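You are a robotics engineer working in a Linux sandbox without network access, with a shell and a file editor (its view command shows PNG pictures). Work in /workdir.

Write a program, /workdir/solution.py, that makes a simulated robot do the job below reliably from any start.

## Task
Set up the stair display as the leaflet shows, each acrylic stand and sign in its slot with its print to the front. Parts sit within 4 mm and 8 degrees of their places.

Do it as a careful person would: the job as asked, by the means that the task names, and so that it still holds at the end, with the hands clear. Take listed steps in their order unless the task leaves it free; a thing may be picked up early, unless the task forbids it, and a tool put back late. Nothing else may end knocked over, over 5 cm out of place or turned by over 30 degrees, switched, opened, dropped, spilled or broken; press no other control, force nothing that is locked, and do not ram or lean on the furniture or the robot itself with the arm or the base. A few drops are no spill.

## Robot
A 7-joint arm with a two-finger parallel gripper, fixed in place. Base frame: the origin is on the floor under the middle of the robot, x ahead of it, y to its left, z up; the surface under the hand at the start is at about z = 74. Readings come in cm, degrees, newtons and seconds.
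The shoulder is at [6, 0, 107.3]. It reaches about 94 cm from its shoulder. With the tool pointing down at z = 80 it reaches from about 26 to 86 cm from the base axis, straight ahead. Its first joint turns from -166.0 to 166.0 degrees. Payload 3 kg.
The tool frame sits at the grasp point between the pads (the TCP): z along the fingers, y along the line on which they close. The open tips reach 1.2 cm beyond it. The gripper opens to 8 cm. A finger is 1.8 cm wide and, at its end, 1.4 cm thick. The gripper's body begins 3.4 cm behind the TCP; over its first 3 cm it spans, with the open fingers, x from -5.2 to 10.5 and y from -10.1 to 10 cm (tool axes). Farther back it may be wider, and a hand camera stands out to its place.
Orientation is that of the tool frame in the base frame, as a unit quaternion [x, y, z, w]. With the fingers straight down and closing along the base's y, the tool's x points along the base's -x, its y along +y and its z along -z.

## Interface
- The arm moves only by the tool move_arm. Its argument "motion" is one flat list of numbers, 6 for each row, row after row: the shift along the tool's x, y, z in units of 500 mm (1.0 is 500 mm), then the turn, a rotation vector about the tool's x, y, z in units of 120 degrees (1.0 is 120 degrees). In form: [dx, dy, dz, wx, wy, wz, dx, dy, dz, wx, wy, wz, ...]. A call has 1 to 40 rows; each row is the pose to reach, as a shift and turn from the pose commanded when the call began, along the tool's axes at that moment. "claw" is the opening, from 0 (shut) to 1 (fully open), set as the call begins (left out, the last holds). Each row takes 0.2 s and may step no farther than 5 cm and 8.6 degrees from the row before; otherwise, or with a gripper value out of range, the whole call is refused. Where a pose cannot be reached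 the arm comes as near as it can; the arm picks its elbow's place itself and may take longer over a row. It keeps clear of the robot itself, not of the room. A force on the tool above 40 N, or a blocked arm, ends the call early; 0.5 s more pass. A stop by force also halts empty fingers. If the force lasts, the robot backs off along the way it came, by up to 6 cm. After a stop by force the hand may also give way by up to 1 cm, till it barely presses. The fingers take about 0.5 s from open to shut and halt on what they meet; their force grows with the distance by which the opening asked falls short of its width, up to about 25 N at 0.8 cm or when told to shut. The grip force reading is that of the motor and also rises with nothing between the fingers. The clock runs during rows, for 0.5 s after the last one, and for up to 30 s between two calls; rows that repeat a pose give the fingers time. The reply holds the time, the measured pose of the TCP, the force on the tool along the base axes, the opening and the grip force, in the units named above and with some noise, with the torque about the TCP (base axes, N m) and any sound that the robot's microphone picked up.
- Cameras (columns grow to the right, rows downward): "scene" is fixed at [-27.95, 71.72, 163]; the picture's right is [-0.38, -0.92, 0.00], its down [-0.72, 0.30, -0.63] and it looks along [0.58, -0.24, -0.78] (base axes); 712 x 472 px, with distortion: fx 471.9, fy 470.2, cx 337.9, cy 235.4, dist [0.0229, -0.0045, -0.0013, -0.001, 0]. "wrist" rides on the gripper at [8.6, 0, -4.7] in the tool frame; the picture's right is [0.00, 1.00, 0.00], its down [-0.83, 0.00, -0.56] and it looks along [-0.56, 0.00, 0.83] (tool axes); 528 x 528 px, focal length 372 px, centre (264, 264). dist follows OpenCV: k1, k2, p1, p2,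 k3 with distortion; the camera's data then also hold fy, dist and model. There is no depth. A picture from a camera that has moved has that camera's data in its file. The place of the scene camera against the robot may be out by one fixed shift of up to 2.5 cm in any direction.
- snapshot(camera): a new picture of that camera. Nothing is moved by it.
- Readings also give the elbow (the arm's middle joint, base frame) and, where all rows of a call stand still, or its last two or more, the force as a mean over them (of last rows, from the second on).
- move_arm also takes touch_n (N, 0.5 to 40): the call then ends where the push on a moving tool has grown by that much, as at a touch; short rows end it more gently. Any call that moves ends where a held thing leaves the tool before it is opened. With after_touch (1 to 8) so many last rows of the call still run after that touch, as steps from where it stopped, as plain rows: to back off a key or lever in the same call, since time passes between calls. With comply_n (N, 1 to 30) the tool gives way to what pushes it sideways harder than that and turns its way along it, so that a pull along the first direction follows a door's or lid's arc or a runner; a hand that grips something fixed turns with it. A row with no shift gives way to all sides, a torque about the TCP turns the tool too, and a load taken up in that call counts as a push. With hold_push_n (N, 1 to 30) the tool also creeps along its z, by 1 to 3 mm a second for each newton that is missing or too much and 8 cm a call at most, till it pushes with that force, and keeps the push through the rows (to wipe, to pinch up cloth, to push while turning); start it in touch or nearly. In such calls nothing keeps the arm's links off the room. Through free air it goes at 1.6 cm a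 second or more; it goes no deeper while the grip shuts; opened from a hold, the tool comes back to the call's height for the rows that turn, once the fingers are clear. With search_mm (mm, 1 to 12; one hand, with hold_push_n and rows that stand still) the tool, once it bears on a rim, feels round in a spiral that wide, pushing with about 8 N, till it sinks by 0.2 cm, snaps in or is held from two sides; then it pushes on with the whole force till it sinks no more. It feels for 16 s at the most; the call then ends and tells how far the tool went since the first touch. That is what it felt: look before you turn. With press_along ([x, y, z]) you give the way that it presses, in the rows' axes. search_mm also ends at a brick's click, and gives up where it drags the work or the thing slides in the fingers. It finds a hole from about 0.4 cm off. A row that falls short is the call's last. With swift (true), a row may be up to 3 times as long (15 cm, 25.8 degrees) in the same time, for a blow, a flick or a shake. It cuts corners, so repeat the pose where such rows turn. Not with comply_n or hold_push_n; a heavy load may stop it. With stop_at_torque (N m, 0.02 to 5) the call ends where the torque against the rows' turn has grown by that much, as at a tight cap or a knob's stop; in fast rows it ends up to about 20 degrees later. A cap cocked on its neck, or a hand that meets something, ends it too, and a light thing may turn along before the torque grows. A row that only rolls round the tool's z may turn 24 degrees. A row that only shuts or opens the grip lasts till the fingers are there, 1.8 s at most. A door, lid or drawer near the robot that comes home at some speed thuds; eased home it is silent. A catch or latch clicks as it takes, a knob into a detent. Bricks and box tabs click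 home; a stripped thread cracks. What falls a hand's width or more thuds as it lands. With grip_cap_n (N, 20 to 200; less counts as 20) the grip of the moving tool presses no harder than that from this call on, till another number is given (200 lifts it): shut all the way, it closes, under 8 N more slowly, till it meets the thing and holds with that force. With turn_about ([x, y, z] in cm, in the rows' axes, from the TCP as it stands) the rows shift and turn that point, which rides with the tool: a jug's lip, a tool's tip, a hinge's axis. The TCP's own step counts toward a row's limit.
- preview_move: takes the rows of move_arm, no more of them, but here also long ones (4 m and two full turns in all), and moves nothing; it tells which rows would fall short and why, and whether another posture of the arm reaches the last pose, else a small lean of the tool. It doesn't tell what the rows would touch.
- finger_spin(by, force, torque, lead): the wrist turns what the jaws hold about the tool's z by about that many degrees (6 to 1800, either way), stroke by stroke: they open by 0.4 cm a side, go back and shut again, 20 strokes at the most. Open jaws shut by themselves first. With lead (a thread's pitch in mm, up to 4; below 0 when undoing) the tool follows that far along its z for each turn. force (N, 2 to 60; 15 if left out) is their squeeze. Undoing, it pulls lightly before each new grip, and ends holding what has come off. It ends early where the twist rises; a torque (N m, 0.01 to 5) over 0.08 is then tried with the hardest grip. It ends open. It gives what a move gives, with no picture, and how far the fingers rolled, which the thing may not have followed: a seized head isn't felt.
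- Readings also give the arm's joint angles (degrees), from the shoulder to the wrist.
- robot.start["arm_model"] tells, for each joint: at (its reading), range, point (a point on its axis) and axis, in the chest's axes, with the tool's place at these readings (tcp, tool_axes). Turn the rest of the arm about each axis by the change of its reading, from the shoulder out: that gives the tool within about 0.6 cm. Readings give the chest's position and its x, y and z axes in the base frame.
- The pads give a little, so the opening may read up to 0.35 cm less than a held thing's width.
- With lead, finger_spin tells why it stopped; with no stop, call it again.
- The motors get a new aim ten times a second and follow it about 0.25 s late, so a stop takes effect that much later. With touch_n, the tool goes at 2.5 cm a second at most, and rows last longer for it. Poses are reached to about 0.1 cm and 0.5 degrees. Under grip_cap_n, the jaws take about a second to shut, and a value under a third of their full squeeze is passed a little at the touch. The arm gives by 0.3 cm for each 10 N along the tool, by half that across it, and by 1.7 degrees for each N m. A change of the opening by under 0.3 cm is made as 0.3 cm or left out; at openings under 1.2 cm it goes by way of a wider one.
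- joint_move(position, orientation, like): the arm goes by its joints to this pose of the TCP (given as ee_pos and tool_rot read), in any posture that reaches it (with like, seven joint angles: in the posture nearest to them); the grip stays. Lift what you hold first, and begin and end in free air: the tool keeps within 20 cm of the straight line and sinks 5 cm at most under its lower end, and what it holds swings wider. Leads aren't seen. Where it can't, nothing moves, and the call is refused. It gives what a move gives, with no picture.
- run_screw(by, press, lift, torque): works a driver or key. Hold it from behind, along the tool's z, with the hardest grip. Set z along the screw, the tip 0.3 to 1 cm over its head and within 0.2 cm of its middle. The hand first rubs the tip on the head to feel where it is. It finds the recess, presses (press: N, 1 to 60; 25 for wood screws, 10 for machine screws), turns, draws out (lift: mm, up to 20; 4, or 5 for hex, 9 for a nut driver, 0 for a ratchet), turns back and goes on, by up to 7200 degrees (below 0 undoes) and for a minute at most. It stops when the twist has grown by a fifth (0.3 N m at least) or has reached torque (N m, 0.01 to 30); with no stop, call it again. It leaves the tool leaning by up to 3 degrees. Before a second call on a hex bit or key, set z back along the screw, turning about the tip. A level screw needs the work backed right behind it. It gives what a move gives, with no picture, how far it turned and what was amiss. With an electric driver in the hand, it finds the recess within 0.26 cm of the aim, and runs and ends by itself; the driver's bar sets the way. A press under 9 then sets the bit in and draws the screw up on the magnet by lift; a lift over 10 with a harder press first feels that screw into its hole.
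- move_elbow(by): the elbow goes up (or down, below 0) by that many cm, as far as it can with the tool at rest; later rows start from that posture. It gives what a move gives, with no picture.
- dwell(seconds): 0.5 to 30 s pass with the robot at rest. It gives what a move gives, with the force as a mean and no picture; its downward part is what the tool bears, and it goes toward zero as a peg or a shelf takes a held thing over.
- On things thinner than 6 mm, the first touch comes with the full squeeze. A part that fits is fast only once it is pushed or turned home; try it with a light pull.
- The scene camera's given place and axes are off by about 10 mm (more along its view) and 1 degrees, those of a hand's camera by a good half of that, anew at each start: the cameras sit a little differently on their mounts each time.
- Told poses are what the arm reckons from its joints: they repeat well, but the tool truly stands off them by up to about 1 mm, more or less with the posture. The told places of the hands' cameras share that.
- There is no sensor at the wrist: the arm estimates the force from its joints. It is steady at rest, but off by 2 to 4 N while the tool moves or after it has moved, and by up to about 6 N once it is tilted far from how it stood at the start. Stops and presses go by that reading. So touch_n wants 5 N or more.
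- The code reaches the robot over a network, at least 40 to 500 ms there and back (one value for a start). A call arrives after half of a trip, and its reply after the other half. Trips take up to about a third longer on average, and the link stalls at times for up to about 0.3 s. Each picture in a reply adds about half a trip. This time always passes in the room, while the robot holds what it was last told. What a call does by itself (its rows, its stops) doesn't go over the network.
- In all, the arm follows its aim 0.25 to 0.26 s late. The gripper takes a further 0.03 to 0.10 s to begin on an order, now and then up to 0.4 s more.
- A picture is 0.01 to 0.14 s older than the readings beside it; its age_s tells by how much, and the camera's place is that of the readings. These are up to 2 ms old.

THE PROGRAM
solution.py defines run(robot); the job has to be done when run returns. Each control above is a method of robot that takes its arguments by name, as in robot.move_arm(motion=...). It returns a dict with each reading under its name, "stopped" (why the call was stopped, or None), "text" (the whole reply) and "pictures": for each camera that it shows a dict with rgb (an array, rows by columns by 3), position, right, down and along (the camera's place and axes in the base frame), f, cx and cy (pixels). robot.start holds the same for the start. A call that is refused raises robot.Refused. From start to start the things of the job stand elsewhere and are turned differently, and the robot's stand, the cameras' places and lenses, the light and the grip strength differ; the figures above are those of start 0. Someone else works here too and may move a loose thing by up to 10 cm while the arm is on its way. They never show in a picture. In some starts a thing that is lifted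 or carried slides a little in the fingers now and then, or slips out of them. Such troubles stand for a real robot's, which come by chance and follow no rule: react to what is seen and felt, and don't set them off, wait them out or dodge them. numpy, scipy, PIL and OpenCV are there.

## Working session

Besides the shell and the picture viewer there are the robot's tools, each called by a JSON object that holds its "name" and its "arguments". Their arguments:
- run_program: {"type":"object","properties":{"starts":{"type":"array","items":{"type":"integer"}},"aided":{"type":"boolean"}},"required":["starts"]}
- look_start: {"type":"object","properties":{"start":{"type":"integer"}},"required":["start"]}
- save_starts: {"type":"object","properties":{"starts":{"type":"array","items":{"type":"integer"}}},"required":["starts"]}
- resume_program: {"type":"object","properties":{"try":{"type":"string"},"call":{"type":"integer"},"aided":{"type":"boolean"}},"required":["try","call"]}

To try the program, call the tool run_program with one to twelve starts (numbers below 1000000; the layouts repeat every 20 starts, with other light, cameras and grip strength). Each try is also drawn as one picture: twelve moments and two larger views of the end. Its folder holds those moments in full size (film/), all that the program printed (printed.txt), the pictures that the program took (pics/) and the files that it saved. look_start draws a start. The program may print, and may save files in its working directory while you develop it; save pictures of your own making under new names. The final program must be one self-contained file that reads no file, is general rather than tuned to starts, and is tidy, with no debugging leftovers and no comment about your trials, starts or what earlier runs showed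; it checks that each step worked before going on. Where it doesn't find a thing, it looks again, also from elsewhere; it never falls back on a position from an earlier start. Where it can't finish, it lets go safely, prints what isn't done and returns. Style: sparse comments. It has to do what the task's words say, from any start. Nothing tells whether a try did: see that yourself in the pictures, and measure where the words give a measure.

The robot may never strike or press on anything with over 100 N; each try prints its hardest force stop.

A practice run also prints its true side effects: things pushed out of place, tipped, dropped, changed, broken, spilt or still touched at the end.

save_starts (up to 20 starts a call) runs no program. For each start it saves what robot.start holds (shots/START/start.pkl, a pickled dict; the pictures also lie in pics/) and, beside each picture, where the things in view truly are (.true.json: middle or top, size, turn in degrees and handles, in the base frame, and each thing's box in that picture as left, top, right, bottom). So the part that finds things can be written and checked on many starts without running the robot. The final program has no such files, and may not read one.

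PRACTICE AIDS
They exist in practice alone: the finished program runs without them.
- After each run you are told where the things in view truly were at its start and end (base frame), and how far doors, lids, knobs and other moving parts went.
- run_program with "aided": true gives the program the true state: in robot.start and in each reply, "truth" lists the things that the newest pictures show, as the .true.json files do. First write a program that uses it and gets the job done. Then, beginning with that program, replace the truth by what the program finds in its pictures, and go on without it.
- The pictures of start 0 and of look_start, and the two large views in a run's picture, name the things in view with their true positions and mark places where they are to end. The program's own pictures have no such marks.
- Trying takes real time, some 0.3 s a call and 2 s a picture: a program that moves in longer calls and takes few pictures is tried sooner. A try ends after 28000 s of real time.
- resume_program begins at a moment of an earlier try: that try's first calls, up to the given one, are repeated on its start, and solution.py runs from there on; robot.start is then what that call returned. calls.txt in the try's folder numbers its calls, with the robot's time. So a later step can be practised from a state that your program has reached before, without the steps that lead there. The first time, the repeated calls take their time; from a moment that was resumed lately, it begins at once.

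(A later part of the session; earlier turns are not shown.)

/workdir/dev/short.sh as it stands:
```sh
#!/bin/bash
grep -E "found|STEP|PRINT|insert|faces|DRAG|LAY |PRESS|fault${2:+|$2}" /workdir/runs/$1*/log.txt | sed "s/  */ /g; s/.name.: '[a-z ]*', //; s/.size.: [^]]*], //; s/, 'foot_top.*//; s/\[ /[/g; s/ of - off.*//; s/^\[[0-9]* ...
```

```bash
cd /workdir && cat dev/src/60_hand.py dev/src/70_find.py
```

```text
# ---------------------------------------------------------------- moving about and looking

class Trouble(Exception):
    """A step did not work; what is known of the things has been brought up to date."""


class Dropped(Trouble):
    pass


class Askew(Trouble):
    """How the held part sits in the fingers is not known."""


class Stuck(Trouble):
    """Trying again at once would not help."""


class Relief:
    """Heights of the known things, widened by a margin."""

    def __init__(self, points):
        self.height = np.full((300, 300), TABLE)
        np.maximum.at(self.height, self.cells(points), points[:, 2])
        self.height = maximum_filter(self.height, 5)

    @staticmethod
    def cells(points):
        return tuple(np.moveaxis(np.clip(points[..., :2] + 150, 0, 299).astype(int), -1, 0))

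    def lift(self, tools, points):
        """How far each pose has to rise for the hand, with these points on it, to pass over everything."""
        tools = np.array(tools)
        ring = np.array([(0, 0, -7), (5, 0, -4), (-5, 0, -4), (0, 5, -4), (0, -5, -4)])
        points = np.concatenate([points @ tools[:, :3, :3].transpose(0, 2, 1) + tools[:, None, :3, 3],
                                 (forearm_balls(tools)[:, :, None] + ring).reshape(len(tools), -1, 3)], 1)
        return np.maximum((self.height[self.cells(points)] + 1.8 - points[..., 2]).max(1), 0)


class Hand:
    """The arm with its camera, moving among the known things."""

    def __init__(self, robot, world):
        self.robot, self.world, self.arm = robot, world, Arm(robot)
        self.camera = inv(self.arm.tool) @ View(robot.start["pictures"]["wrist"]).told
        self.mount, self.balance = np.eye(4), np.ones(3)
        self.held, self.hold, self.grip = None, None, None

    def snap(self):
        view = View(self.robot.snapshot(camera="wrist")["pictures"]["wrist"], self.mount, self.balance)
        view.tool = view.told @ inv(self.camera)
        view.hand = [Body("finger", FINGER, ("black",), view.tool @ turn(Z, a) @ shift(0, self.arm.gap / 2, 0))
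                     for a in (0, 180)]
        if self.held:
            self.held.T = view.tool @ inv(self.hold)
        return view

    def bulk(self, gap):
        points = hand_points(gap)
        return np.vstack([points, apply(inv(self.hold), self.held.shape.points[::7])]) if self.held else points

    def relief(self):
        return Relief(self.world.points(self.held))

    def above(self, T, gap):
        return shift(0, 0, self.relief().lift([T], self.bulk(gap))[0]) @ T

    def route(self, A, B, gap, q7=None):
        """Straight up, over whatever is in the way, and straight down."""
        path = swing(A, B, q7)
        z = np.array([T[2, 3] for T in path])
        high = z + self.relief().lift(path, self.bulk(gap))
        high = (high - .4 * abs(np.arange(len(z)) - np.arange(len(z))[:, None])).max(1)
        high = np.minimum(np.maximum.accumulate(high), np.maximum.accumulate(high[::-1])[::-1])
        return [shift(0, 0, h - T[2, 3]) @ T for T, h in zip(path, high)]

    def run(self, poses, gap=None, **options):
        reached = self.arm.run(poses, gap, **options)
        if self.held:
            self.held.T = self.arm.tool @ inv(self.hold)
            if self.arm.gap < self.grip.width - .3 - .1 * self.grip.width or "left the tool" in (self.arm.stopped or ""):
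                raise Dropped(f"the {self.held.name} slipped out of the fingers")
        return reached

    def line(self, T, step=2.0, **options):
        return self.run(paced([self.arm.aim, T], step, step), **options)

    def travel(self, T, gap=None):
        start = self.arm.aim
        path = self.route(start, T, max(self.arm.gap, gap or 0), self.arm.joints[6])
        legs = [([start, path[0]], 2.5), (path, 3.2 if self.held else 4.5), ([path[-1], T], 1.4)]
        rows = [row for leg, step in legs if max(apart(leg[0], leg[-1])) > .05 for row in paced(leg, step, 1.6)]
        if not self.run(rows + [T], gap):
            blocked = self.arm.stopped
            self.line(shift(0, 0, 3) @ self.arm.aim)
            raise Trouble(f"the arm did not get there ({blocked})")

    def look(self, target, distance, elevation, bearing=None, unlike=()):
        """A view of a point, from near the bearing if one is given, and from none like those in unlike."""
        bearings, tips = np.meshgrid(np.arange(0, 360, 15) + (bearing or 0), (0, -10, -20, -30, 10))
        bearings, tips = bearings.ravel(), tips.ravel()
        cameras = [pose(target) @ turn(Z, b - 90) @ turn(X, -90 - elevation - tip) @ turn(Z, 180) @ shift(0, 0, -distance)
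                   for b, tip in zip(bearings, tips)]
        tools = np.array(cameras) @ inv(self.camera @ self.mount)
        lift = self.relief().lift(tools, self.bulk(8))
        tools[:, 2, 3] += lift
        cost = strain(tools) + (lift / 3) ** 2 + (tips / 8) ** 2 + [apart(T, self.arm.aim)[1] / 200 for T in tools]
        if bearing is not None:
            cost += (wrap(bearings - bearing) / 12) ** 2
        for view in unlike:
            cost += (np.clip(85 - abs(wrap(bearings - view.bearing)), 0, None) / 25) ** 2
        for i in np.argsort(cost)[:min(4, np.isfinite(cost).sum())]:
            try:
                self.travel(tools[i], None if self.held else 8)
            except Dropped:
                raise
            except Trouble:
                continue
            view = self.snap()
            view.bearing = bearings[i]
            return view
        raise Trouble("no place to look from")


# ---------------------------------------------------------------- finding things

STILL = (.07, .07, .03, .05, .05, .2)
NUDGED = (.4, .4, .04, .05, .05, 1.2)
SHIFTED = (1.5, 1.5, .04, .05, .05, 4)


def polar(bearing, radius):
    return np.array([SHOULDER[0], SHOULDER[1], TABLE]) + rot(np.radians(bearing) * Z) @ (radius, 0, 0)


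def bearing_of(point):
    return np.degrees(np.arctan2(point[1] - SHOULDER[1], point[0] - SHOULDER[0]))


def upright_frame(body):
    """A frame at a body's middle with z up and x along the body."""
    return level(pose(body.middle, body.T[:3, :3]), body.middle[2])


def lying(part, z):
    """The pose of a part that has sunk flat onto a level surface."""
    flat = turn(Z, heading(part.T)) @ turn(X, 180 * (part.T[2, 2] < 0))
    return shift(*part.middle[:2], z + np.ptp(part.shape.corners[:, 2]) / 2) @ flat @ shift(*-part.shape.middle)


class Finder:
    def __init__(self, hand, world):
        self.hand, self.world = hand, world

    def refit(self, body, views, *sigmas, least=.45):
        """Fits a body with all that rides on it, and takes the result if it is good. False if it is not there."""
        group = self.world.group(body)
        found = least_move(group, views, self.world.known(*group), upright_frame(body), sigmas or (STILL, NUDGED))
        hidden = found.count < 15
        if found.quality >= least and not hidden:
            self.world.move(body, found.move)
        return found.quality >= least or hidden

    def detect(self, body, guesses, views, sigma=(.8, .8, .25, .3, .3, 2.5), least=.42):
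        """Puts a body, with what rides on it, at the guess that fits the pictures best."""
        was = body.T
        riders = [(b, inv(was) @ b.T) for b in self.world.group(body)] if was is not None else [(body, np.eye(4))]
        others = self.world.known(*[b for b, _ in riders])
        best, most = None, .3
        for T in guesses:
            centre = apply(T, body.shape.middle)[None]
            near = sorted(views, key=lambda v: np.linalg.norm(v.project(centre) - (264, 220)))[:2]
            found = fit([b.at(T @ local) for b, local in riders], near[:1 + (body.shape is LEAFLET)], others,
                        upright_frame(body.at(T)), sigma)
            if found.quality > most and found.first > least and found.count > 40:
                best, most = found.move @ T, found.quality
        if best is not None:
            for b, local in riders:
                b.T = best @ local
        return best is not None

    def guesses(self, body, views, centre, reach):
        low, high = centre[:2] - reach, centre[:2] + reach
        if body.shape is LEAFLET:
            chart = Chart(views, TABLE + 1, low, high)
            white, other = chart.of("white"), chart.without("white")
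            found = chart.match([(white, (41, 2, 0, 1.3)), (other, (41, 1.5, 0, -1)), (chart.of("table"), (44, 3, 0, -2)),
                                 (other, (49, 2, 0, 1), (44, 2, 0, 1))], 4, 5, 360)
            return [T @ turn(X, 60) for T in found]
        chart = Chart(views, TABLE + np.ptp(body.shape.corners[:, 2]), low, high)
        free = chart.free_of([b for b in self.world.known(body) if b.host is None])
        if body.shape is SHELF:
            return chart.blocks(SHELF, free * chart.of(*body.paints), chart.without(*body.paints), 3)
        inside = free * np.minimum(chart.of("wood") + .8 * chart.without("wood", "table"), 1)
        found = chart.blocks(body.shape, inside, chart.of("table", "pink") + .3 * chart.without("wood", "table", "pink"), 4)
        return [T @ turn(Z, a) for T in found for a in (0, 180)]

    def table_bearing(self):
        scene = View(self.hand.robot.start["pictures"]["scene"])
        points = np.array([polar(b, r) for b in range(-130, 131, 3) for r in range(45, 90, 3)])
        pixels = scene.project(points)
        colours = scene.colours(pixels[None])[0] * gain_for(table_colours([scene]), "table")
        weight = (likeness(colours, ("table", "teal")) > .5) * scene.within(pixels)
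        return bearing_of(weight @ points / weight.sum()) if weight.any() else 0.0

    def survey(self):
        hand, world = self.hand, self.world
        middle = self.table_bearing()
        hand.line(shift(0, 0, max(0, 112 - hand.arm.aim[2, 3])) @ hand.arm.aim, 4)
        views, missing = [], [world.base, world.leaflet, world.tray, *world.shelves, world.rack]
        for bearings, radius in (((-39, -13, 13, 39), 69), ((64, -64), 64), ((-52, -26, 0, 26, 52), 78), ((90, -90), 60)):
            views += [hand.look(polar(middle + b, radius), 54, 68, middle + b) for b in bearings]
            missing = self.spot(missing, views)
            if not missing:
                break
        else:
            raise Trouble("could not find the " + ", ".join(b.name for b in missing))
        near = []
        for distance, elevation in ((34, 62), (26, 78), (30, 60), (24, 70)):
            near.append(hand.look(world.base.T[:3, 3], distance, elevation, unlike=near))
        for doubt in (1, .25):
            hand.mount, world.base.T = calibrate(world.base, views + near, hand.mount, doubt)
        for body in (world.leaflet, world.tray, world.rack, *world.shelves):
            self.refit(body, views + near, (.6, .6, .3, .3, .3, 1.5), least=.3)
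            if body is not world.leaflet:
                world.move(body, level(body.T, TABLE + np.ptp(body.shape.corners[:, 2])) @ inv(body.T))
        chart = Chart(views, TABLE, (-95, -95), (100, 95))
        ground = np.maximum(cv2.blur(chart.of("table"), (5, 5)), maximum_filter(1 - chart.free_of(world.known()), 9))
        inner = cv2.erode(ground, cv2.getStructuringElement(cv2.MORPH_ELLIPSE, (29, 29)))
        world.bare = chart.low + 2 * np.argwhere(inner[::4, ::4] > .4)
        self.identify()
        self.orient_panels()

    def spot(self, missing, views):
        """Looks for things in the survey's pictures; gives back those not found."""
        world = self.world

        def detect(body):
            return self.detect(body, self.guesses(body, views, polar(0, 0), 104), views)

        if world.base in missing:
            self.balance(views, table_colours(views), "table")
            if not self.detect(world.base, self.guesses(world.base, views, polar(0, 0), 104), views, (1, 1, .6, 1, 1, 2.5)):
                return missing
            top = np.mgrid[-8:8:.5, -6:6:.5, :1].reshape(3, -1).T
            samples = [face_colours(world.base, v, [], top) for v in views]
            self.balance(views, np.vstack([colours[seen] for colours, seen in samples]), "wood")
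            for doubt in (1, .4):
                self.hand.mount, world.base.T = calibrate(world.base, views, self.hand.mount, doubt)
        left = []
        for body in missing:
            if body is world.tray:
                body.T = np.eye(4)
                world.plate.sit(next(s for s in world.seats(world.plate) if s.slot == "tray"))
                for k, part in enumerate(world.stands):
                    part.sit(next(s for s in world.seats(part) if s.slot == ("tray", k)))
            if body is world.rack:
                body.T = np.eye(4)
                for side, part in zip((-1, 1), world.panels):
                    part.sit(next(s for s in world.seats(part) if s.slot == ("rack", side)))
            if body is not world.base and not detect(body):
                for b in world.group(body):
                    b.T = None
                left.append(body)
        return left

    def balance(self, views, colours, paint):
        gain = gain_for(colours, paint)
        self.hand.balance = self.hand.balance * gain
        for v in views:
            v.rgb = v.rgb * gain

    def identify(self):
        """Tells the stands in the tray apart by their prints."""
        world = self.world
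        seats = [p.seat for p in world.stands]
        points = np.mgrid[-.9:1:.2, 2.4:4.3:.2, .25:.26].reshape(3, -1).T
        score = np.zeros((9, 9))
        for distance, elevation, side in ((30, 52, 0), (28, 48, 25), (28, 48, -25)):
            view = self.hand.look(apply(world.tray.T, np.array([0, -3, 2])), distance, elevation,
                                  heading(world.tray.T) + 90 + side)
            self.refit(world.tray, [view], NUDGED, least=.3)
            for k, there in enumerate(world.stands):
                colours, seen = face_colours(there, view, [], points)
                score[:, k] += [(likeness(colours, p.paints[1:]) * seen).mean() for p in world.stands]
            parts, places = linear_sum_assignment(-score)
            if score[parts, places].min() > .2:
                break
        for part, k in zip(world.stands, places):
            part.sit(seats[k])

    def orient_panels(self):
        world = self.world
        views = [self.hand.look(apply(world.rack.T, 3 * Z), 32, 62, bearing_of(world.rack.middle))]
        for part in world.panels:
            ways = [s for s in world.seats(part) if s.slot == part.seat.slot]
            part.sit(max(ways, key=lambda s: fit([part.at(s.T)], views, world.known(part), s.T, np.full(6, .3)).quality))
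        self.refit(world.rack, views, NUDGED, least=.3)

    def locate(self, body, view):
        """Brings the pose of a body, and of what it stands in, up to date. True if it has hardly moved."""
        root, was = body.root, body.T
        seen = self.refit(root, [view], least=root.least_fit) or self.refit(root, [view], SHIFTED, least=.72)
        if not seen:
            self.relocate(root)
        steady = apart(was, body.T)[0] < .4 and apart(was, body.T)[1] < 2
        if steady and not seen:
            root.least_fit *= .8
        return steady and seen

    def see_held(self, view, bumped=False):
        """Corrects how the held part sits in the fingers; False if no way of sitting there fits the view."""
        hand = self.hand
        part, across, by_edges = hand.held, view.tool[:3, 1], hand.grip.width > 1.1
        up = unit(Z - across * across[2])
        pads = np.array([np.cross(across, up), across, up]).T
        # It may be as it was, slid down, shifted, turned between its rounded edges or, hardest to tell, pivoted.
        cases = [(0, pads, (.05, .04, .05, .4, 1, .4), 0), (-.4, pads, (.06, .04, .17, .4, 1, .4), .04),
                 (0, pads, (.3, .05, .5, .4, .7, .4), .04 if by_edges else .08)]
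        if by_edges and part.name in STANDS:
            cases.append((0, part.T[:3, :3], (.15, .2, .2, .7, .7, 5), .05))
        cases.append((0, pads, (.25, .05, .3, .6, 8, .6), .07 if bumped else .13))
        best, most = None, -1
        for slide, axes, sigma, margin in cases:
            guess = part.at(pose(slide * up) @ part.T)
            found = fit([guess], [view], self.world.known(part), pose(view.tool[:3, 3], axes), np.array(sigma))
            if best is None and found.count < 15:
                return True
            if found.quality > most + margin and found.count >= 15:
                best, most = found.move @ guess.T, found.quality
        if most > .38:
            part.T, hand.hold = best, inv(best) @ view.tool
        return most > .22

    def relocate(self, body):
        """Finds a body again that is no longer where it was."""
        views = []
        for distance in (42, 46, 36):
            views.append(self.hand.look(body.middle, distance, 75, unlike=views))
            if body in self.world.parts and body.shape is not SHELF:
                break
            guesses = [body.T] + self.guesses(body, views, body.middle, 40)
            if distance == 36:
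                guesses += [shift(x, y, 0) @ body.T for x in range(-10, 11, 4) for y in range(-10, 11, 4)]
            if self.detect(body, guesses, views, (1.2, 1.2, .1, .1, .1, 4), .55):
                return
        if body not in self.world.parts:
            raise Trouble(f"the {body.name} is not where it was")
        self.search(body, body.middle, views)

    def search(self, part, centre, views=()):
        """Finds a part that has fallen, however it lies."""
        hand, world = self.hand, self.world
        part.T = part.seat = part.host = None
        part.fallen, part.last = True, centre if part.last is None else part.last
        views, target = list(views), np.array([centre[0], centre[1], TABLE + 3])
        reach = 14 + part.shape.radius / 2
        for attempt in range(3):
            size = 24 + part.shape.radius
            for distance, elevation in ((size + 8 * attempt, 72), (size + 8 * attempt, 55), (size, 55 - 8 * attempt)):
                views.append(hand.look(target, distance, elevation, unlike=views[-2:]))
            for body in world.known(world.leaflet):
                if body.host is None:
                    self.refit(body, views[-3:])
            T, quality = self.pose_from(part, views[-5:], target, reach + 9 * attempt)
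            if T is None:
                continue
            target = apply(T, part.shape.middle)
            close = []
            for elevation in (70, 50):
                close.append(hand.look(target, 15 + part.shape.radius, elevation, unlike=close))
            views += self.see_faces(part.at(T), close, world.known())
            T, quality = self.pose_from(part, views[-5:], target, 4, [T])
            if T is not None and quality > .42:
                part.T, part.last, part.least_fit = T, None, min(part.least_fit, .75 * quality)
                self.settle(part)
                return
        raise Stuck(f"the {part.name} is not to be seen")

    def see_faces(self, body, views, others):
        """The views, and as many more of a body's faces as it takes to tell which of them has the print."""
        views = list(views)
        for normal in sorted((body.T[:3, 2], -body.T[:3, 2]), key=lambda n: n @ (body.middle - SHOULDER)) * 2:
            if abs(print_side(body, views, others)) < 1.2 and normal[2] > -.3:
                elevation = np.clip(np.degrees(np.arcsin(np.clip(normal[2], -1, 1))), 35, 60) + 10 * (len(views) % 2)
                bearing = np.degrees(np.arctan2(-normal[1], -normal[0]))
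                views.append(self.hand.look(body.middle, 17 + body.shape.radius, elevation, bearing))
        return views

    def pose_from(self, part, views, centre, reach, guesses=()):
        others = self.world.known(part)
        evidence = [Evidence(v, part.paints, others) for v in views]
        places = seeds(evidence, centre, reach, self.world.bare)
        levels = np.array([TABLE] + [b.corners[:, 2].max() for b in others if b.shape in (BASE, TRAY, SHELF)])
        found = [T for place in places for T in silhouette_search(part.shape, evidence, place, levels)]
        found += [s.T for s in self.world.seats(part)[::2]
                  if part.shape.distance(apply(inv(s.T), np.array([centre, *places]))).min() < 2]
        best, most = None, .25
        for T in [*guesses, *found]:
            for guess in lookalikes(part.at(T)):
                result = fit([guess], views, others, upright_frame(guess), np.r_[.3, .3, .3, np.ones(3) * 20 / part.shape.radius])
                guess.T = result.move @ guess.T
                quality = result.quality * min(1, result.count / 60)
                if quality > most and print_side(guess, views, others) > -.3:
                    best, most = guess.T, quality
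        return best, most

    def settle(self, part):
        """Takes a part as seated, or as lying flat, where it is that near to it."""
        world = self.world
        if part.shape is SHELF and part.T[2, 2] < 0:
            part.T = part.T @ shift(0, 0, -1) @ turn(X, 180)
        for seat in world.seats(part):
            if np.linalg.norm(part.corners - part.at(seat.T).corners, axis=1).max() < .4:
                part.sit(seat)
                return
        if abs(part.T[2, 2]) > np.cos(np.radians(15 / part.shape.radius)):
            for host in [None] + [b for b in world.known(part) if b.shape in (BASE, TRAY, RACK, SHELF)]:
                flat = part.at(lying(part, host.corners[:, 2].max() if host else TABLE))
                borne = not host or host.shape.distance(apply(inv(host.T), part.middle[None] - .7 * Z)) < .1
                if borne and abs(flat.middle[2] - part.middle[2]) < .3:
                    part.T = flat.T
```

```bash
cd /workdir && cat dev/t32.py dev/t36.py && cat dev/src/15_parts.py
```

```text
# plans for parts as found in the logs: python3 dev/t32.py run:pic:name ...
exec(open('/workdir/dev/shot.py').read())
def stuck(a):
    run,i,name=a.split(':'); S=shots(run); k=[j for j,s in enumerate(S) if s['poses'][0] is not None][0]
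    V=[restore(dict(s,mount=S[-1]['mount'],balance=S[-1]['balance']))[0] for s in S[:k]]; w0=restore(S[k+6])[1]
    chart=Chart(V,TABLE,(-95,-95),(100,95))
    ground = np.maximum(cv2.blur(chart.of("table"), (5, 5)), maximum_filter(1 - chart.free_of(w0.known()), 9))
    inner = cv2.erode(ground, cv2.getStructuringElement(cv2.MORPH_ELLIPSE, (29, 29)))
    w=restore(S[min(int(i),len(S)-1)])[1]; w.bare = chart.low + 2 * np.argwhere(inner[::4, ::4] > .4)
    part=[p for p in w.parts if name in p.name and not p.seat and p.T is not None][0]
    return w,part
if sys.argv[0].endswith('t32.py'):
  print([len(g) for g in GRIPS.values()])
  for a in sys.argv[1:]:
    w,part=stuck(a); t=time.time(); print(a,part.middle.round(1),'spots',np.array(w.spots(part)).tolist())
    for st in w.rescues(part,[])[:2]:
        g=GRIPS[part.shape][st.grip]; print('  ',show(st),'back',w.run_up(part,g.tool,g.width),'lean',np.degrees(np.arccos(abs(st.seat.T[2,2]))).round(),st.seat.T[:2,3].round())
    t1=time.time()
    for T,_,m in itertools.islice(w.drags(part),1): print('   drag',T[:3,3].round(1),'tilt',np.degrees(np.arccos(-T[2,2])).round(),m.round(1))
    print('   blockers',[b.name for b in w.blockers(part)])
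    print('   time',round(t1-t,1),round(time.time()-t1,1))
exec(open('/workdir/dev/t32.py').read())
w,part=stuck(sys.argv[1])
print(part.T.round(2), part.corners.round(1)[:, 2].min(), part.corners[:,2].max())
grips=GRIPS[part.shape]; tools=part.T@np.array([g.tool for g in grips])
e=effort(tools); print('effort ok',np.isfinite(e).sum())
idx=np.flatnonzero(np.isfinite(e)); pts=w.points(part)
room=clearance(tools[idx],[max(1.3,grips[i].width+.55) for i in idx],pts,part.corners[:,2].min())
o=np.argsort(-room)[:25]
for k in o:
    i=idx[k]; g=grips[i]; T=tools[i]
    print(i,round(room[k],2),'w',round(g.width,2),'tcp',g.tool[:3,3].round(1),T[:3,3].round(1),'z',T[:3,2].round(2),'y',T[:3,1].round(2),'e',e[i].round(1), w.run_up(part,g.tool,g.width) if room[k]>.1 else '-')


# ---------------------------------------------------------------- the parts
# Flat parts have x across, y up and z out of the printed face; blocks and shelves have z up.

UPRIGHT = turn(X, 90)


def tongue(x, y0, y1, width, half, taper=.25, bevel=.15):
    """A tab from y0 to its chamfered end at y1."""
    waist = y1 + taper * np.sign(y0 - y1)
    return np.array([(x + sx * (width / 2 - cut), y, sz * (half - cut)) for sx in (-1, 1) for sz in (-1, 1)
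                     for y, cut in ((y0, 0), (waist, 0), (y1, bevel))])


def block(w, d, h, slots, step=.5):
    return Shape([box_corners((-w / 2, w / 2, -d / 2, d / 2, -h, 0))], slots, step)


def stand(right, left=None):
    outline = [(1.8, 1), *right, *[(-x, y) for x, y in (left or right)], (-1.8, 1)]
    return Shape([prism(outline, .25), tongue(0, 1, 0, 2, .25)], step=.2)


STEPS = ((-5.2, 3.0), (0.0, 6.6), (5.2, 10.2))
TRAY_SLOTS = [(x, y) for y in (-10.5, -3, 4.5) for x in (-8, 0, 8)]
BASE = block(27, 20, 2.2, [rectangle(.88, 15.7, x, 1.2) for x in (-10.8, 10.8)] + [rectangle(10.09, .55, 0, -8.5)])
TRAY = block(23, 28, 2.0, [])
RACK = block(20, 10, 2.2, [])
SHELF = block(25.6, 4.4, 1.0, [rectangle(.92, 2.11, x) for x in (-10.8, 10.8)]
              + [rectangle(2.09, .55, x) for x in (-6.4, 0, 6.4)], .4)
PANEL = Shape([tongue(0, 3, 0, 15.6, .4, .3, .2)]
              + [prism(rectangle(5.2, h - 3, x, h / 2 + 1.5), .4) for x, h in STEPS[1:]]
              + [tongue(x - .2, h, h + 1, 2, .4, .3, .2) for x, h in STEPS], step=.35)
PLATE = Shape([tongue(0, 4, 0, 10, .25)], step=.25)
STANDS = {
    "cloud": stand([(2.36, 3.22), (2.24, 3.84), (.97, 5.05), (.3, 5.35)]),
    "star": stand([(2.29, 4.35), (.15, 5.96)]),
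    "fish": stand([(2.38, 2.65), (2.36, 4.78), (.16, 5.35)], [(2.28, 3.55), (2.12, 4.33), (1.47, 5.05), (.66, 5.35)]),
    "cat": stand([(2.06, 3.6), (1.79, 5.84), (1.58, 6.0)]),
    "rabbit": stand([(2.07, 3.7), (1.92, 4.16), (1.14, 6.26), (.81, 6.48)]),
    "bear": stand([(2.05, 3.58), (1.98, 5.03), (1.77, 5.47), (1.26, 5.68)]),
    "frog": stand([(2.05, 3.58), (1.98, 5.0), (1.77, 5.45), (1.2, 5.7)]),
    "price": stand([(2.38, 1), (2.38, 5.38)]),
    "bird": stand([(2.06, 3.66), (1.88, 4.43), (1.25, 5.06), (.4, 5.36)]),
}
LEAFLET = Shape([prism(rectangle(42, 29.7, 0, 14.85), .1)], step=.8)

# The outer side and the end of each fingertip, as the wrist camera sees them with the hand open.
TIPS = Shape([box_corners((-.88, .88, y, y + 1.18, -.3, .99)) for y in (-5.43, 4.25)], step=.08)
TIPS.edges = np.array([e for e in TIPS.edges if e[0, 0] > .87 and (abs(e[0, 1]) > 5.42 or e[0, 2] > .98)])

# The leaflet's rows from the front to the back, each from left to right.
ROWS = (("frog", "price", "bird"), ("cat", "rabbit", "bear"), ("cloud", "star", "fish"))
```

```bash
cd /workdir && cat dev/debug.py && dev/short.sh 033_start811 | tail -30; dev/short.sh 033_start812 | tail -30
```

```text
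# ---- development only
import pickle as _pk, time as _tm, traceback as _tb, builtins as _bi
_log = open("log.txt", "w", buffering=1); _shots = []; _state = {"clock": 0, "calls": 0, "truth": None}
def _p(*a): _bi.print(f"[{_state['calls']} {_state['clock']:.0f}s p{len(_shots)}]", *a, file=_log)
def print(*a): _p("PRINT", *a); _bi.print(*a)
def _f(T): return f"{T[:3,3].round(2)} {np.degrees(rotvec(T)).round(1)}"
def _wrap(cls, name, post=None, pre=None):
    old = getattr(cls, name)
    def new(self, *a, **k):
        if pre: pre(self, *a, **k)
        r = old(self, *a, **k)
        if post: post(self, r, *a, **k)
        return r
    setattr(cls, name, new)
class _Robot:
    def __init__(s, r): s.r = r; s.start = r.start; s.Refused = r.Refused
    def __getattr__(s, n):
        def call(**k):
            o = getattr(s.r, n)(**k); _state["calls"] += 1; _state["clock"] = o.get("clock", _state["clock"])
            if n == "snapshot": _state["truth"] = o.get("truth"); _state["pic"] = o["pictures"]
            if n == "preview_move" and "fall short" in o["text"]: _p("preview", o["text"][:260])
            if "hold_push_n" in k: _p("  push", o["ee_pos"], o["contact_force"])
            if o.get("stopped") or "heard" in o.get("text", ""): _p("  stop:", (o.get("stopped") or "")[:60], [l for l in o["text"].split("\n") if "heard" in l], o.get("ee_pos"), o.get("contact_force"), o.get("finger_gap"))
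            return o
        return call
def _snap(self, v):
    w = self.world
    _shots.append(dict(pic=_state["pic"]["wrist"], mount=self.mount, balance=self.balance, tool=v.tool, gap=self.arm.gap, truth=_state["truth"], call=_state["calls"],
        poses=[b.T for b in w.bodies], held=w.bodies.index(self.held) if self.held else None,
        seats=[(p.seat.slot, p.seat.proper, p.seat.local) if p.seat else None for p in w.parts]))
    if not _state["truth"] is None and self.held:
        t = min([t for t in _state["truth"] if self.held.name.split()[-1] in t["name"]] or [None], key=lambda t: t and np.linalg.norm(t["centre"] - self.held.middle))
        if t: _p("  held truth-est", (t["centre"] - self.held.middle).round(2), "tilt", t["tilt"])
_wrap(Hand, "snap", _snap)
_fit = least_move
def least_move(bodies, views, others, frame, *a):
    r = _fit(bodies, views, others, frame, *a)
    if _state.get("quiet", 0) == 0: _p(f"  fit {bodies[0].name}+{len(bodies)-1} v{len(views)} q{r.quality:.2f}/{r.first:.2f} n{r.count}", _f(inv(frame) @ r.move @ frame))
    return r
def _quiet(cls, name):
    old = getattr(cls, name)
    def new(*a, **k):
        _state["quiet"] = _state.get("quiet", 0) + 1
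        try: return old(*a, **k)
        finally: _state["quiet"] -= 1
    setattr(cls, name, new)
for _n in ("survey", "detect", "pose_from"): _quiet(Finder, _n)
_wrap(Finder, "survey", lambda s, r: _p("survey mount", _f(s.hand.mount), "base", _f(s.world.base.T), "bare", len(s.world.bare), [p.seat.slot[1] for p in s.world.stands]))
_wrap(Finder, "detect", lambda s, r, b, *a, **k: _p("detect", b.name, r and _f(b.T)))
_wrap(Finder, "pose_from", lambda s, r, b, *a, **k: _p("pose_from", b.name, r[0] is not None and _f(r[0] @ shift(*b.shape.middle)), round(r[1], 2)))
def _step(s, st):
    g = GRIPS[st.part.shape][st.grip]; A, B = st.part.T @ st.take @ g.tool, st.seat.T @ st.release @ g.tool
    _p(f"STEP {st.part.name} c{st.cost:.1f} w{g.width:.1f} tcp{g.tool[:3,3].round(1)} tilt{np.degrees(np.arccos(min(1,-A[2,2]))):.0f}/{np.degrees(np.arccos(min(1,-B[2,2]))):.0f} -> {st.seat.slot} {st.seat.proper} rel{st.release[1,3]:.1f}/{np.degrees(rotvec(st.release)[0]):.0f} up{st.run_up} {'rough' * g.rough}")
_wrap(Job, "pick", lambda s, r, st: _p("  picked gap", s.arm.gap, "q", s.arm.joints.round()), _step)
_wrap(Job, "insert", lambda s, r, goal, beyond: _p("  insert", r < .3, "left", round(r, 2), "of", "-", "off", (inv(goal) @ s.arm.tool)[:2, 3].round(2), s.arm.force))
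_wrap(Job, "fault", lambda s, r, p, v: r and _p("  fault", p.name, r))
_wrap(Job, "press", None, lambda s, p: _p("PRESS", p.name))
_wrap(Job, "drag", lambda s, r, p: _p("DRAG", p.name, r))
_wrap(Job, "lay", lambda s, r, T: _p("LAY done"), lambda s, T: _p("LAY", _f(T)))
_wrap(World, "blockers", lambda s, r, p: _p("BLOCKERS", p.name, [b.name for b in r]))
_wrap(Job, "inspect", None, lambda s: _p("INSPECT"))
_wrap(Finder, "search", lambda s, r, p, *a: _p("found", p.name, _f(p.T @ shift(*p.shape.middle)), p.seat and p.seat.slot, [t for t in _state["truth"] or [] if p.name.split()[-1] in t["name"] and np.linalg.norm(t["centre"] - p.middle) < 8]), lambda s, p, c, *a: _p("SEARCH", p.name, np.round(c, 1)))
_run = run
def run(robot):
    t = _tm.time()
    try: _run(_Robot(robot))
    except Exception: _p(_tb.format_exc()); _bi.print(_tb.format_exc()[-600:])
    for s in _shots: s["pic"] = dict(s["pic"], rgb=cv2.imencode(".png", s["pic"]["rgb"])[1])
    _pk.dump(_shots, open("shots.pkl", "wb")); _p("real", round(_tm.time() - t), "cpu", round(_tm.process_time()))
_wrap(Finder, "see_faces", lambda s, r, b, v, o: _p("  faces", b.name, len(v), [round(float(print_side(b, [u], o)), 1) for u in r]))

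_sh = Finder.see_held
def _see_held(s, v, *a):
    T = s.hand.held.T; r = _sh(s, v, *a); f = fit([s.hand.held], [v], s.world.known(s.hand.held), v.tool, np.full(6, .01))
    _p(f"  held {s.hand.held.name} {r} q{f.quality:.2f} n{f.count}", _f(inv(T) @ s.hand.held.T)); return r
Finder.see_held = _see_held
p10] STEP side panel c0.1 w5.2 tcp[5.2 9.8 -0.1] tilt10/10 -> (groove, -1) True rel0.2/0 up0 
p11] PRINT LETGO side panel [41. 71. 84.] 4/29
p11] PRINT side panel: let go
p16] faces side panel 2 [9.0, 9.0]
p16] found side panel [34.96 67.45 75.46] [155.8 -73. -1.7] None [{centre: [35.0, 67.5, 75.4], yaw: -50.0, tilt: 82
p18] STEP side panel c0.8 w5.2 tcp[5.2 9.8 -0.2] tilt27/27 -> (groove, -1) True rel0.2/0 up0 
p20] insert True left -0.02
p22] PRINT side panel: no way to grip it
p27] faces side panel 2 [9.0, 9.0]
p27] found side panel [34.95 67.44 75.44] [155.9 -73. -1.6] None [{centre: [35.0, 67.5, 75.4], yaw: -50.0, tilt: 82
p27] DRAG side panel False
p27] PRINT side panel: no way to grip it
p32] faces side panel 2 [9.0, 9.0]
p32] found side panel [34.96 67.45 75.45] [156. -73. -1.6] None [{centre: [35.0, 67.5, 75.4], yaw: -50.0, tilt: 82
p32] DRAG side panel False
p32] PRINT side panel: no way to grip it
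p37] faces side panel 2 [9.0, 9.0]
p37] found side panel [34.98 67.45 75.45] [155.9 -73. -1.6] None [{centre: [35.0, 67.5, 75.4], yaw: -50.0, tilt: 82
p37] DRAG side panel False
p37] PRINT side panel: no way to grip it
p39] PRINT Not in place: side panel, shelf, shelf, shelf, cloud, star, fish, cat, rabbit, bear, frog, bird, price, plate
p10] STEP side panel c0.1 w5.2 tcp[5.2 9.8 -0.1] tilt10/10 -> (groove, 1) True rel0.2/0 up0 
p11] PRINT LETGO side panel [76. 35. 91.] 8/47
p11] PRINT side panel: let go
p16] faces side panel 2 [9.0, 9.0]
p16] found side panel [75.93 36.73 81.86] [67.7 -71.9 -71.8] None [{centre: [75.9, 36.8, 81.8], yaw: -94.0, tilt: 0
p18] STEP side panel c0.0 w5.2 tcp[5.2 9.8 0. ] tilt0/1 -> (groove, -1) True rel0.2/0 up0 
p21] insert True left 0.03
p23] STEP side panel c0.6 w5.2 tcp[5.2 9.8 -0.1] tilt20/20 -> (groove, 1) True rel0.2/0 up0 
p24] PRINT LETGO side panel [81. 37. 85.] 7/46
p24] PRINT side panel: let go
p29] faces side panel 2 [9.0, 9.0]
p29] found side panel [86.71 37.23 75.44] [-21.4 7.6 -92.8] None [{centre: [86.7, 37.3, 75.4], yaw: -92.0, tilt: 108
p31] PRINT side panel: no way to grip it
p36] faces side panel 2 [9.0, 9.0]
p36] found side panel [86.7 37.25 75.44] [-21.3 7.6 -92.8] None [{centre: [86.7, 37.3, 75.4], yaw: -92.0, tilt: 108
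p36] DRAG side panel False
p36] PRINT side panel: no way to grip it
p41] faces side panel 2 [9.0, 9.0]
p41] found side panel [86.71 37.26 75.44] [-21.3 7.6 -92.8] None [{centre: [86.7, 37.3, 75.4], yaw: -92.0, tilt: 108
p41] DRAG side panel False
p41] PRINT side panel: no way to grip it
p46] faces side panel 2 [9.0, 9.0]
p46] found side panel [86.72 37.25 75.45] [-21.4 7.6 -92.8] None [{centre: [86.7, 37.3, 75.4], yaw: -92.0, tilt: 108
p46] DRAG side panel False
p46] PRINT side panel: no way to grip it
p48] PRINT Not in place: side panel, shelf, shelf, shelf, cloud, star, fish, cat, rabbit, bear, frog, bird, price, plate
```

```bash
cd /workdir && (python3 dev/t36.py 033_start811:27:panel > /tmp/a.txt 2>&1 & python3 dev/t36.py 033_start812:47:panel > /tmp/b.txt 2>&1; wait); head -20 /tmp/a.txt; head -20 /tmp/b.txt; cat dev/src/30_arm.py
```

```text
Traceback (most recent call last):
  File "/workdir/dev/t36.py", line 2, in <module>
    w,part=stuck(sys.argv[1])
           ~~~~~^^^^^^^^^^^^^
  File "<string>", line 10, in stuck
IndexError: list index out of range
[[-4.000e-02  9.500e-01  3.200e-01  8.141e+01]
 [-9.900e-01 -9.000e-02  1.400e-01  3.775e+01]
 [ 1.600e-01 -3.100e-01  9.400e-01  7.717e+01]
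 [ 0.000e+00  0.000e+00  0.000e+00  1.000e+00]] 74.1 78.69285113294725
effort ok 0


# ---------------------------------------------------------------- arm

SHOULDER = np.array([6.0, 0.0, 107.3])
DOWN = turn(Y, 180)


def posture(tools):
    """Elbow-up posture for tool poses: shoulder-wrist distance, joints 6 and 7, wrist and elbow."""
    x, y, z = tools[:, :3, 0], tools[:, :3, 1], tools[:, :3, 2]
    flange = tools[:, :3, 3] - 20.7 * z - SHOULDER
    forearm = unit(flange * (1, 1, 0))
    side = np.cross(Z, forearm)
    for _ in range(4):
        out = unit(forearm - z * (forearm * z).sum(1, keepdims=True))
        out *= np.where((np.cross(out, z) * side).sum(1, keepdims=True) < -.8, -1, 1)
        wrist = flange - 8.8 * out
        span = np.linalg.norm(wrist, axis=1)
        level = unit(wrist * (1, 1, 0))
        rise = np.arcsin(wrist[:, 2] / span)
        bend = np.arccos(np.clip((span ** 2 + 39.28 ** 2 - 32.66 ** 2) / (2 * 39.28 * span), -1, 1))
        pitch = (rise - bend - .212)[:, None]
        forearm = level * np.cos(pitch) + Z * np.sin(pitch)
    q6 = np.degrees(np.arctan2((forearm * out).sum(1), (forearm * z).sum(1)))
    q7 = (np.degrees(np.arctan2((out * y).sum(1), -(out * x).sum(1))) + 225) % 360 - 225
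    return span, q6, q7, wrist + SHOULDER, forearm


def strain(tools):
    """How awkward tool poses are for the arm; inf where they are out of reach."""
    span, q6, q7 = posture(tools)[:3]
    spare = np.minimum(q7 + 209, 119 - q7)
    cost = (np.clip(span - 67, 0, None) / 4) ** 2 + (np.clip(25 - spare, 0, None) / 20) ** 2
    cost += (np.clip(30 - q6, 0, None) / 25) ** 2
    return np.where((span < 71.4) & (span > 27) & (spare > 4) & (q6 > 3) & (q6 < 165), cost, np.inf)


def to_polar(T, q7=None):
    """Bearing, radius, height, lean (two angles) and twist of a tool pose."""
    d = T[:3, 3] - SHOULDER
    bearing = np.arctan2(d[1], d[0])
    R = rot(-bearing * Z) @ T[:3, :3] @ DOWN[:3, :3]
    lean = unit(np.cross(Z, R[:, 2])) * np.arccos(np.clip(R[2, 2], -1, 1))
    R = rot(-lean) @ R
    near = -np.radians(posture(T[None])[2][0] if q7 is None else q7)
    twist = (np.arctan2(R[1, 0], R[0, 0]) - near + np.pi) % (2 * np.pi) - np.pi + near
    return np.array([bearing, np.hypot(d[0], d[1]), T[2, 3], lean[0], lean[1], twist])


def from_polar(c):
    R = rot(c[0] * Z)
    return pose(R @ (c[1], 0, 0) + (SHOULDER[0], SHOULDER[1], c[2]),
                R @ rot((c[3], c[4], 0)) @ rot(c[5] * Z) @ DOWN[:3, :3])


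def swing(A, B, q7=None):
    """Closely spaced poses from A to B, round the robot and within the range of its last joint."""
    a, b = to_polar(A, q7), to_polar(B)
    d = abs(b - a)
    n = int(max(d[0] * max(a[1], b[1]) + d[1], d[2], 20 * np.linalg.norm(d[3:]))) + 2
    return [from_polar(a + (b - a) * t) for t in np.linspace(0, 1, n)]


def paced(path, step, sink, angle=7.0):
    """Rows along a path, at most step (sink when going down) and angle apart, easing in and out."""
    cost = [0.0]
    for A, B in zip(path, path[1:]):
        d, w = apart(A, B)
        cost.append(cost[-1] + max(d / step, (A[2, 3] - B[2, 3]) / sink, w / angle, 1e-6))
    n = int(np.ceil(cost[-1] + 1))
    pace = np.ones(n)
    pace[[0, -1]] = .5
    at = np.interp(np.cumsum(pace) / pace.sum() * cost[-1], cost, range(len(path)))
    return [blend(path[i], path[i + 1], t - i) for t in at for i in [min(int(t), len(path) - 2)]]


class Arm:
    def __init__(self, robot):
        self.robot = robot
        self.read(robot.start)
        self.aim = self.tool.copy()

    def read(self, reply):
        self.tool = pose(reply["ee_pos"], Rotation.from_quat(reply["tool_rot"]).as_matrix())
        self.gap = reply["finger_gap"]
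        self.force = np.array(reply["contact_force"], float)
        self.joints = np.array(reply["joint angles"], float)
        self.stopped = reply.get("stopped")

    def rows(self, poses):
        rows, last = [], np.zeros(3)
        for D in inv(self.aim) @ np.array(poses):
            short = np.degrees(rotvec(D))
            last = min((short, short - 360 * unit(short)), key=lambda r: np.linalg.norm(r - last))
            rows += [*D[:3, 3] / 50, *last / 120]
        return [float(v) for v in rows]

    def run(self, poses, gap=None, **options):
        """Goes through the poses; True if the last one was reached."""
        if gap is not None:
            options["claw"] = float(np.clip(gap / 8, 0, 1))
        for i in range(0, len(poses), 40):
            chunk = poses[i:i + 40]
            self.read(self.robot.move_arm(motion=self.rows(chunk), **options))
            d, w = apart(chunk[-1], self.tool)
            if self.stopped or d > .8 or w > 3:
                self.aim = self.tool.copy()
                return False
            # The commanded pose is never told; the readings scatter round it.
            self.aim = blend(chunk[-1], self.tool, .3 if d < .2 and w < .8 else .9)
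        return True

    def grip(self, gap):
        self.run([self.aim] * 3, gap)
        return self.gap

    def can_follow(self, poses):
        picks = np.unique(np.linspace(0, len(poses) - 1, 30).round().astype(int))
        try:
            reply = self.robot.preview_move(motion=self.rows([poses[i] for i in picks]))
        except self.robot.Refused:
            return True
        return "fall short" not in reply["text"]
```

```bash
cd /workdir && python3 dev/t36.py 033_start811:38:panel 2>&1 | head -40; python3 dev/shot.py 033_start811 a 33,34,35,36 1 2
```

```text
[[ 6.400e-01 -7.600e-01 -7.000e-02  3.925e+01]
 [-7.700e-01 -6.300e-01 -1.200e-01  7.099e+01]
 [ 4.000e-02  1.300e-01 -9.900e-01  7.471e+01]
 [ 0.000e+00  0.000e+00  0.000e+00  1.000e+00]] 74.0 76.7946779517253
effort ok 164
0 0.0 w 5.2 tcp [5.2 9.9 0.3] [35.  60.7 75.9] z [ 0.46  0.34 -0.82] y [ 0.64 -0.77  0.04] e 1.2 -
2 0.0 w 5.2 tcp [5.2 9.7 0.6] [35.2 60.8 75.6] z [ 0.46  0.34 -0.82] y [ 0.64 -0.77  0.04] e 1.2 -
4 0.0 w 5.2 tcp [5.2 9.4 0.9] [35.3 61.  75.3] z [ 0.46  0.34 -0.82] y [ 0.64 -0.77  0.04] e 1.2 -
6 0.0 w 5.2 tcp [5.2 9.9 0.3] [35.  60.7 76. ] z [ 0.53  0.4  -0.75] y [ 0.64 -0.77  0.04] e 1.2 -
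8 0.0 w 5.2 tcp [5.2 9.6 0.5] [35.2 60.9 75.7] z [ 0.53  0.4  -0.75] y [ 0.64 -0.77  0.04] e 1.2 -
10 0.0 w 5.2 tcp [5.2 9.3 0.8] [35.4 61.  75.4] z [ 0.53  0.4  -0.75] y [ 0.64 -0.77  0.04] e 1.2 -
12 0.0 w 5.2 tcp [5.2 9.9 0.2] [35.  60.7 76. ] z [ 0.59  0.46 -0.66] y [ 0.64 -0.77  0.04] e 1.2 -
14 0.0 w 5.2 tcp [5.2 9.5 0.4] [35.3 60.9 75.7] z [ 0.59  0.46 -0.66] y [ 0.64 -0.77  0.04] e 1.2 -
16 0.0 w 5.2 tcp [5.2 9.2 0.7] [35.5 61.1 75.5] z [ 0.59  0.46 -0.66] y [ 0.64 -0.77  0.04] e 1.2 -
18 0.0 w 5.2 tcp [5.2 9.8 0.2] [35.1 60.8 76. ] z [ 0.65  0.51 -0.57] y [ 0.64 -0.77  0.04] e 1.5 -
167 0.0 w 5.2 tcp [ 5.2  8.6 -1.1] [36.1 61.7 77.1] z [-0.27 -0.28 -0.92] y [-0.64  0.77 -0.04] e 0.4 -
166 0.0 w 5.2 tcp [ 5.2  8.6 -1.1] [36.1 61.7 77.1] z [-0.27 -0.28 -0.92] y [ 0.64 -0.77  0.04] e 0.6 -
168 0.0 w 5.2 tcp [ 5.2  8.7 -0.9] [36.  61.6 76.9] z [-0.07 -0.12 -0.99] y [ 0.64 -0.77  0.04] e 0.0 -
169 0.0 w 5.2 tcp [ 5.2  8.7 -0.9] [36.  61.6 76.9] z [-0.07 -0.12 -0.99] y [-0.64  0.77 -0.04] e 0.0 -
171 0.0 w 5.2 tcp [ 5.2  8.8 -1.1] [35.9 61.6 77.1] z [ 0.13  0.05 -0.99] y [-0.64  0.77 -0.04] e 0.0 -
170 0.0 w 5.2 tcp [ 5.2  8.8 -1.1] [35.9 61.6 77.1] z [ 0.13  0.05 -0.99] y [ 0.64 -0.77  0.04] e 0.0 -
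186 0.0 w 7.6 tcp [ 0.1  3.8 -1.1] [36.5 68.6 76.3] z [-0.29  0.15 -0.94] y [-0.76 -0.63  0.13] e 0.3 -
187 0.0 w 7.6 tcp [ 0.1  3.8 -1.1] [36.5 68.6 76.3] z [-0.29  0.15 -0.94] y [ 0.76  0.63 -0.13] e 0.2 -
172 0.0 w 5.2 tcp [ 5.2  8.8 -1.1] [36.  61.6 77.2] z [ 0.26  0.16 -0.95] y [ 0.64 -0.77  0.04] e 0.4 -
173 0.0 w 5.2 tcp [ 5.2  8.8 -1.1] [36.  61.6 77.2] z [ 0.26  0.16 -0.95] y [-0.64  0.77 -0.04] e 0.5 -
174 0.0 w 5.2 tcp [ 5.2  8.8 -1.2] [35.9 61.5 77.2] z [ 0.38  0.27 -0.89] y [ 0.64 -0.77  0.04] e 0.8 -
175 0.0 w 5.2 tcp [ 5.2  8.8 -1.2] [35.9 61.5 77.2] z [ 0.38  0.27 -0.89] y [-0.64  0.77 -0.04] e 1.3 -
176 0.0 w 5.2 tcp [ 5.2  8.9 -1.2] [35.9 61.5 77.2] z [ 0.46  0.34 -0.82] y [ 0.64 -0.77  0.04] e 1.2 -
178 0.0 w 5.2 tcp [ 5.2  9.  -1.1] [35.8 61.5 77.2] z [ 0.52  0.39 -0.76] y [ 0.64 -0.77  0.04] e 1.2 -
199 0.0 w 4.0 tcp [-5.1  2.  -1.1] [34.6 73.7 75.9] z [-0.29  0.15 -0.94] y [ 0.76  0.63 -0.13] e 1.4 -
```

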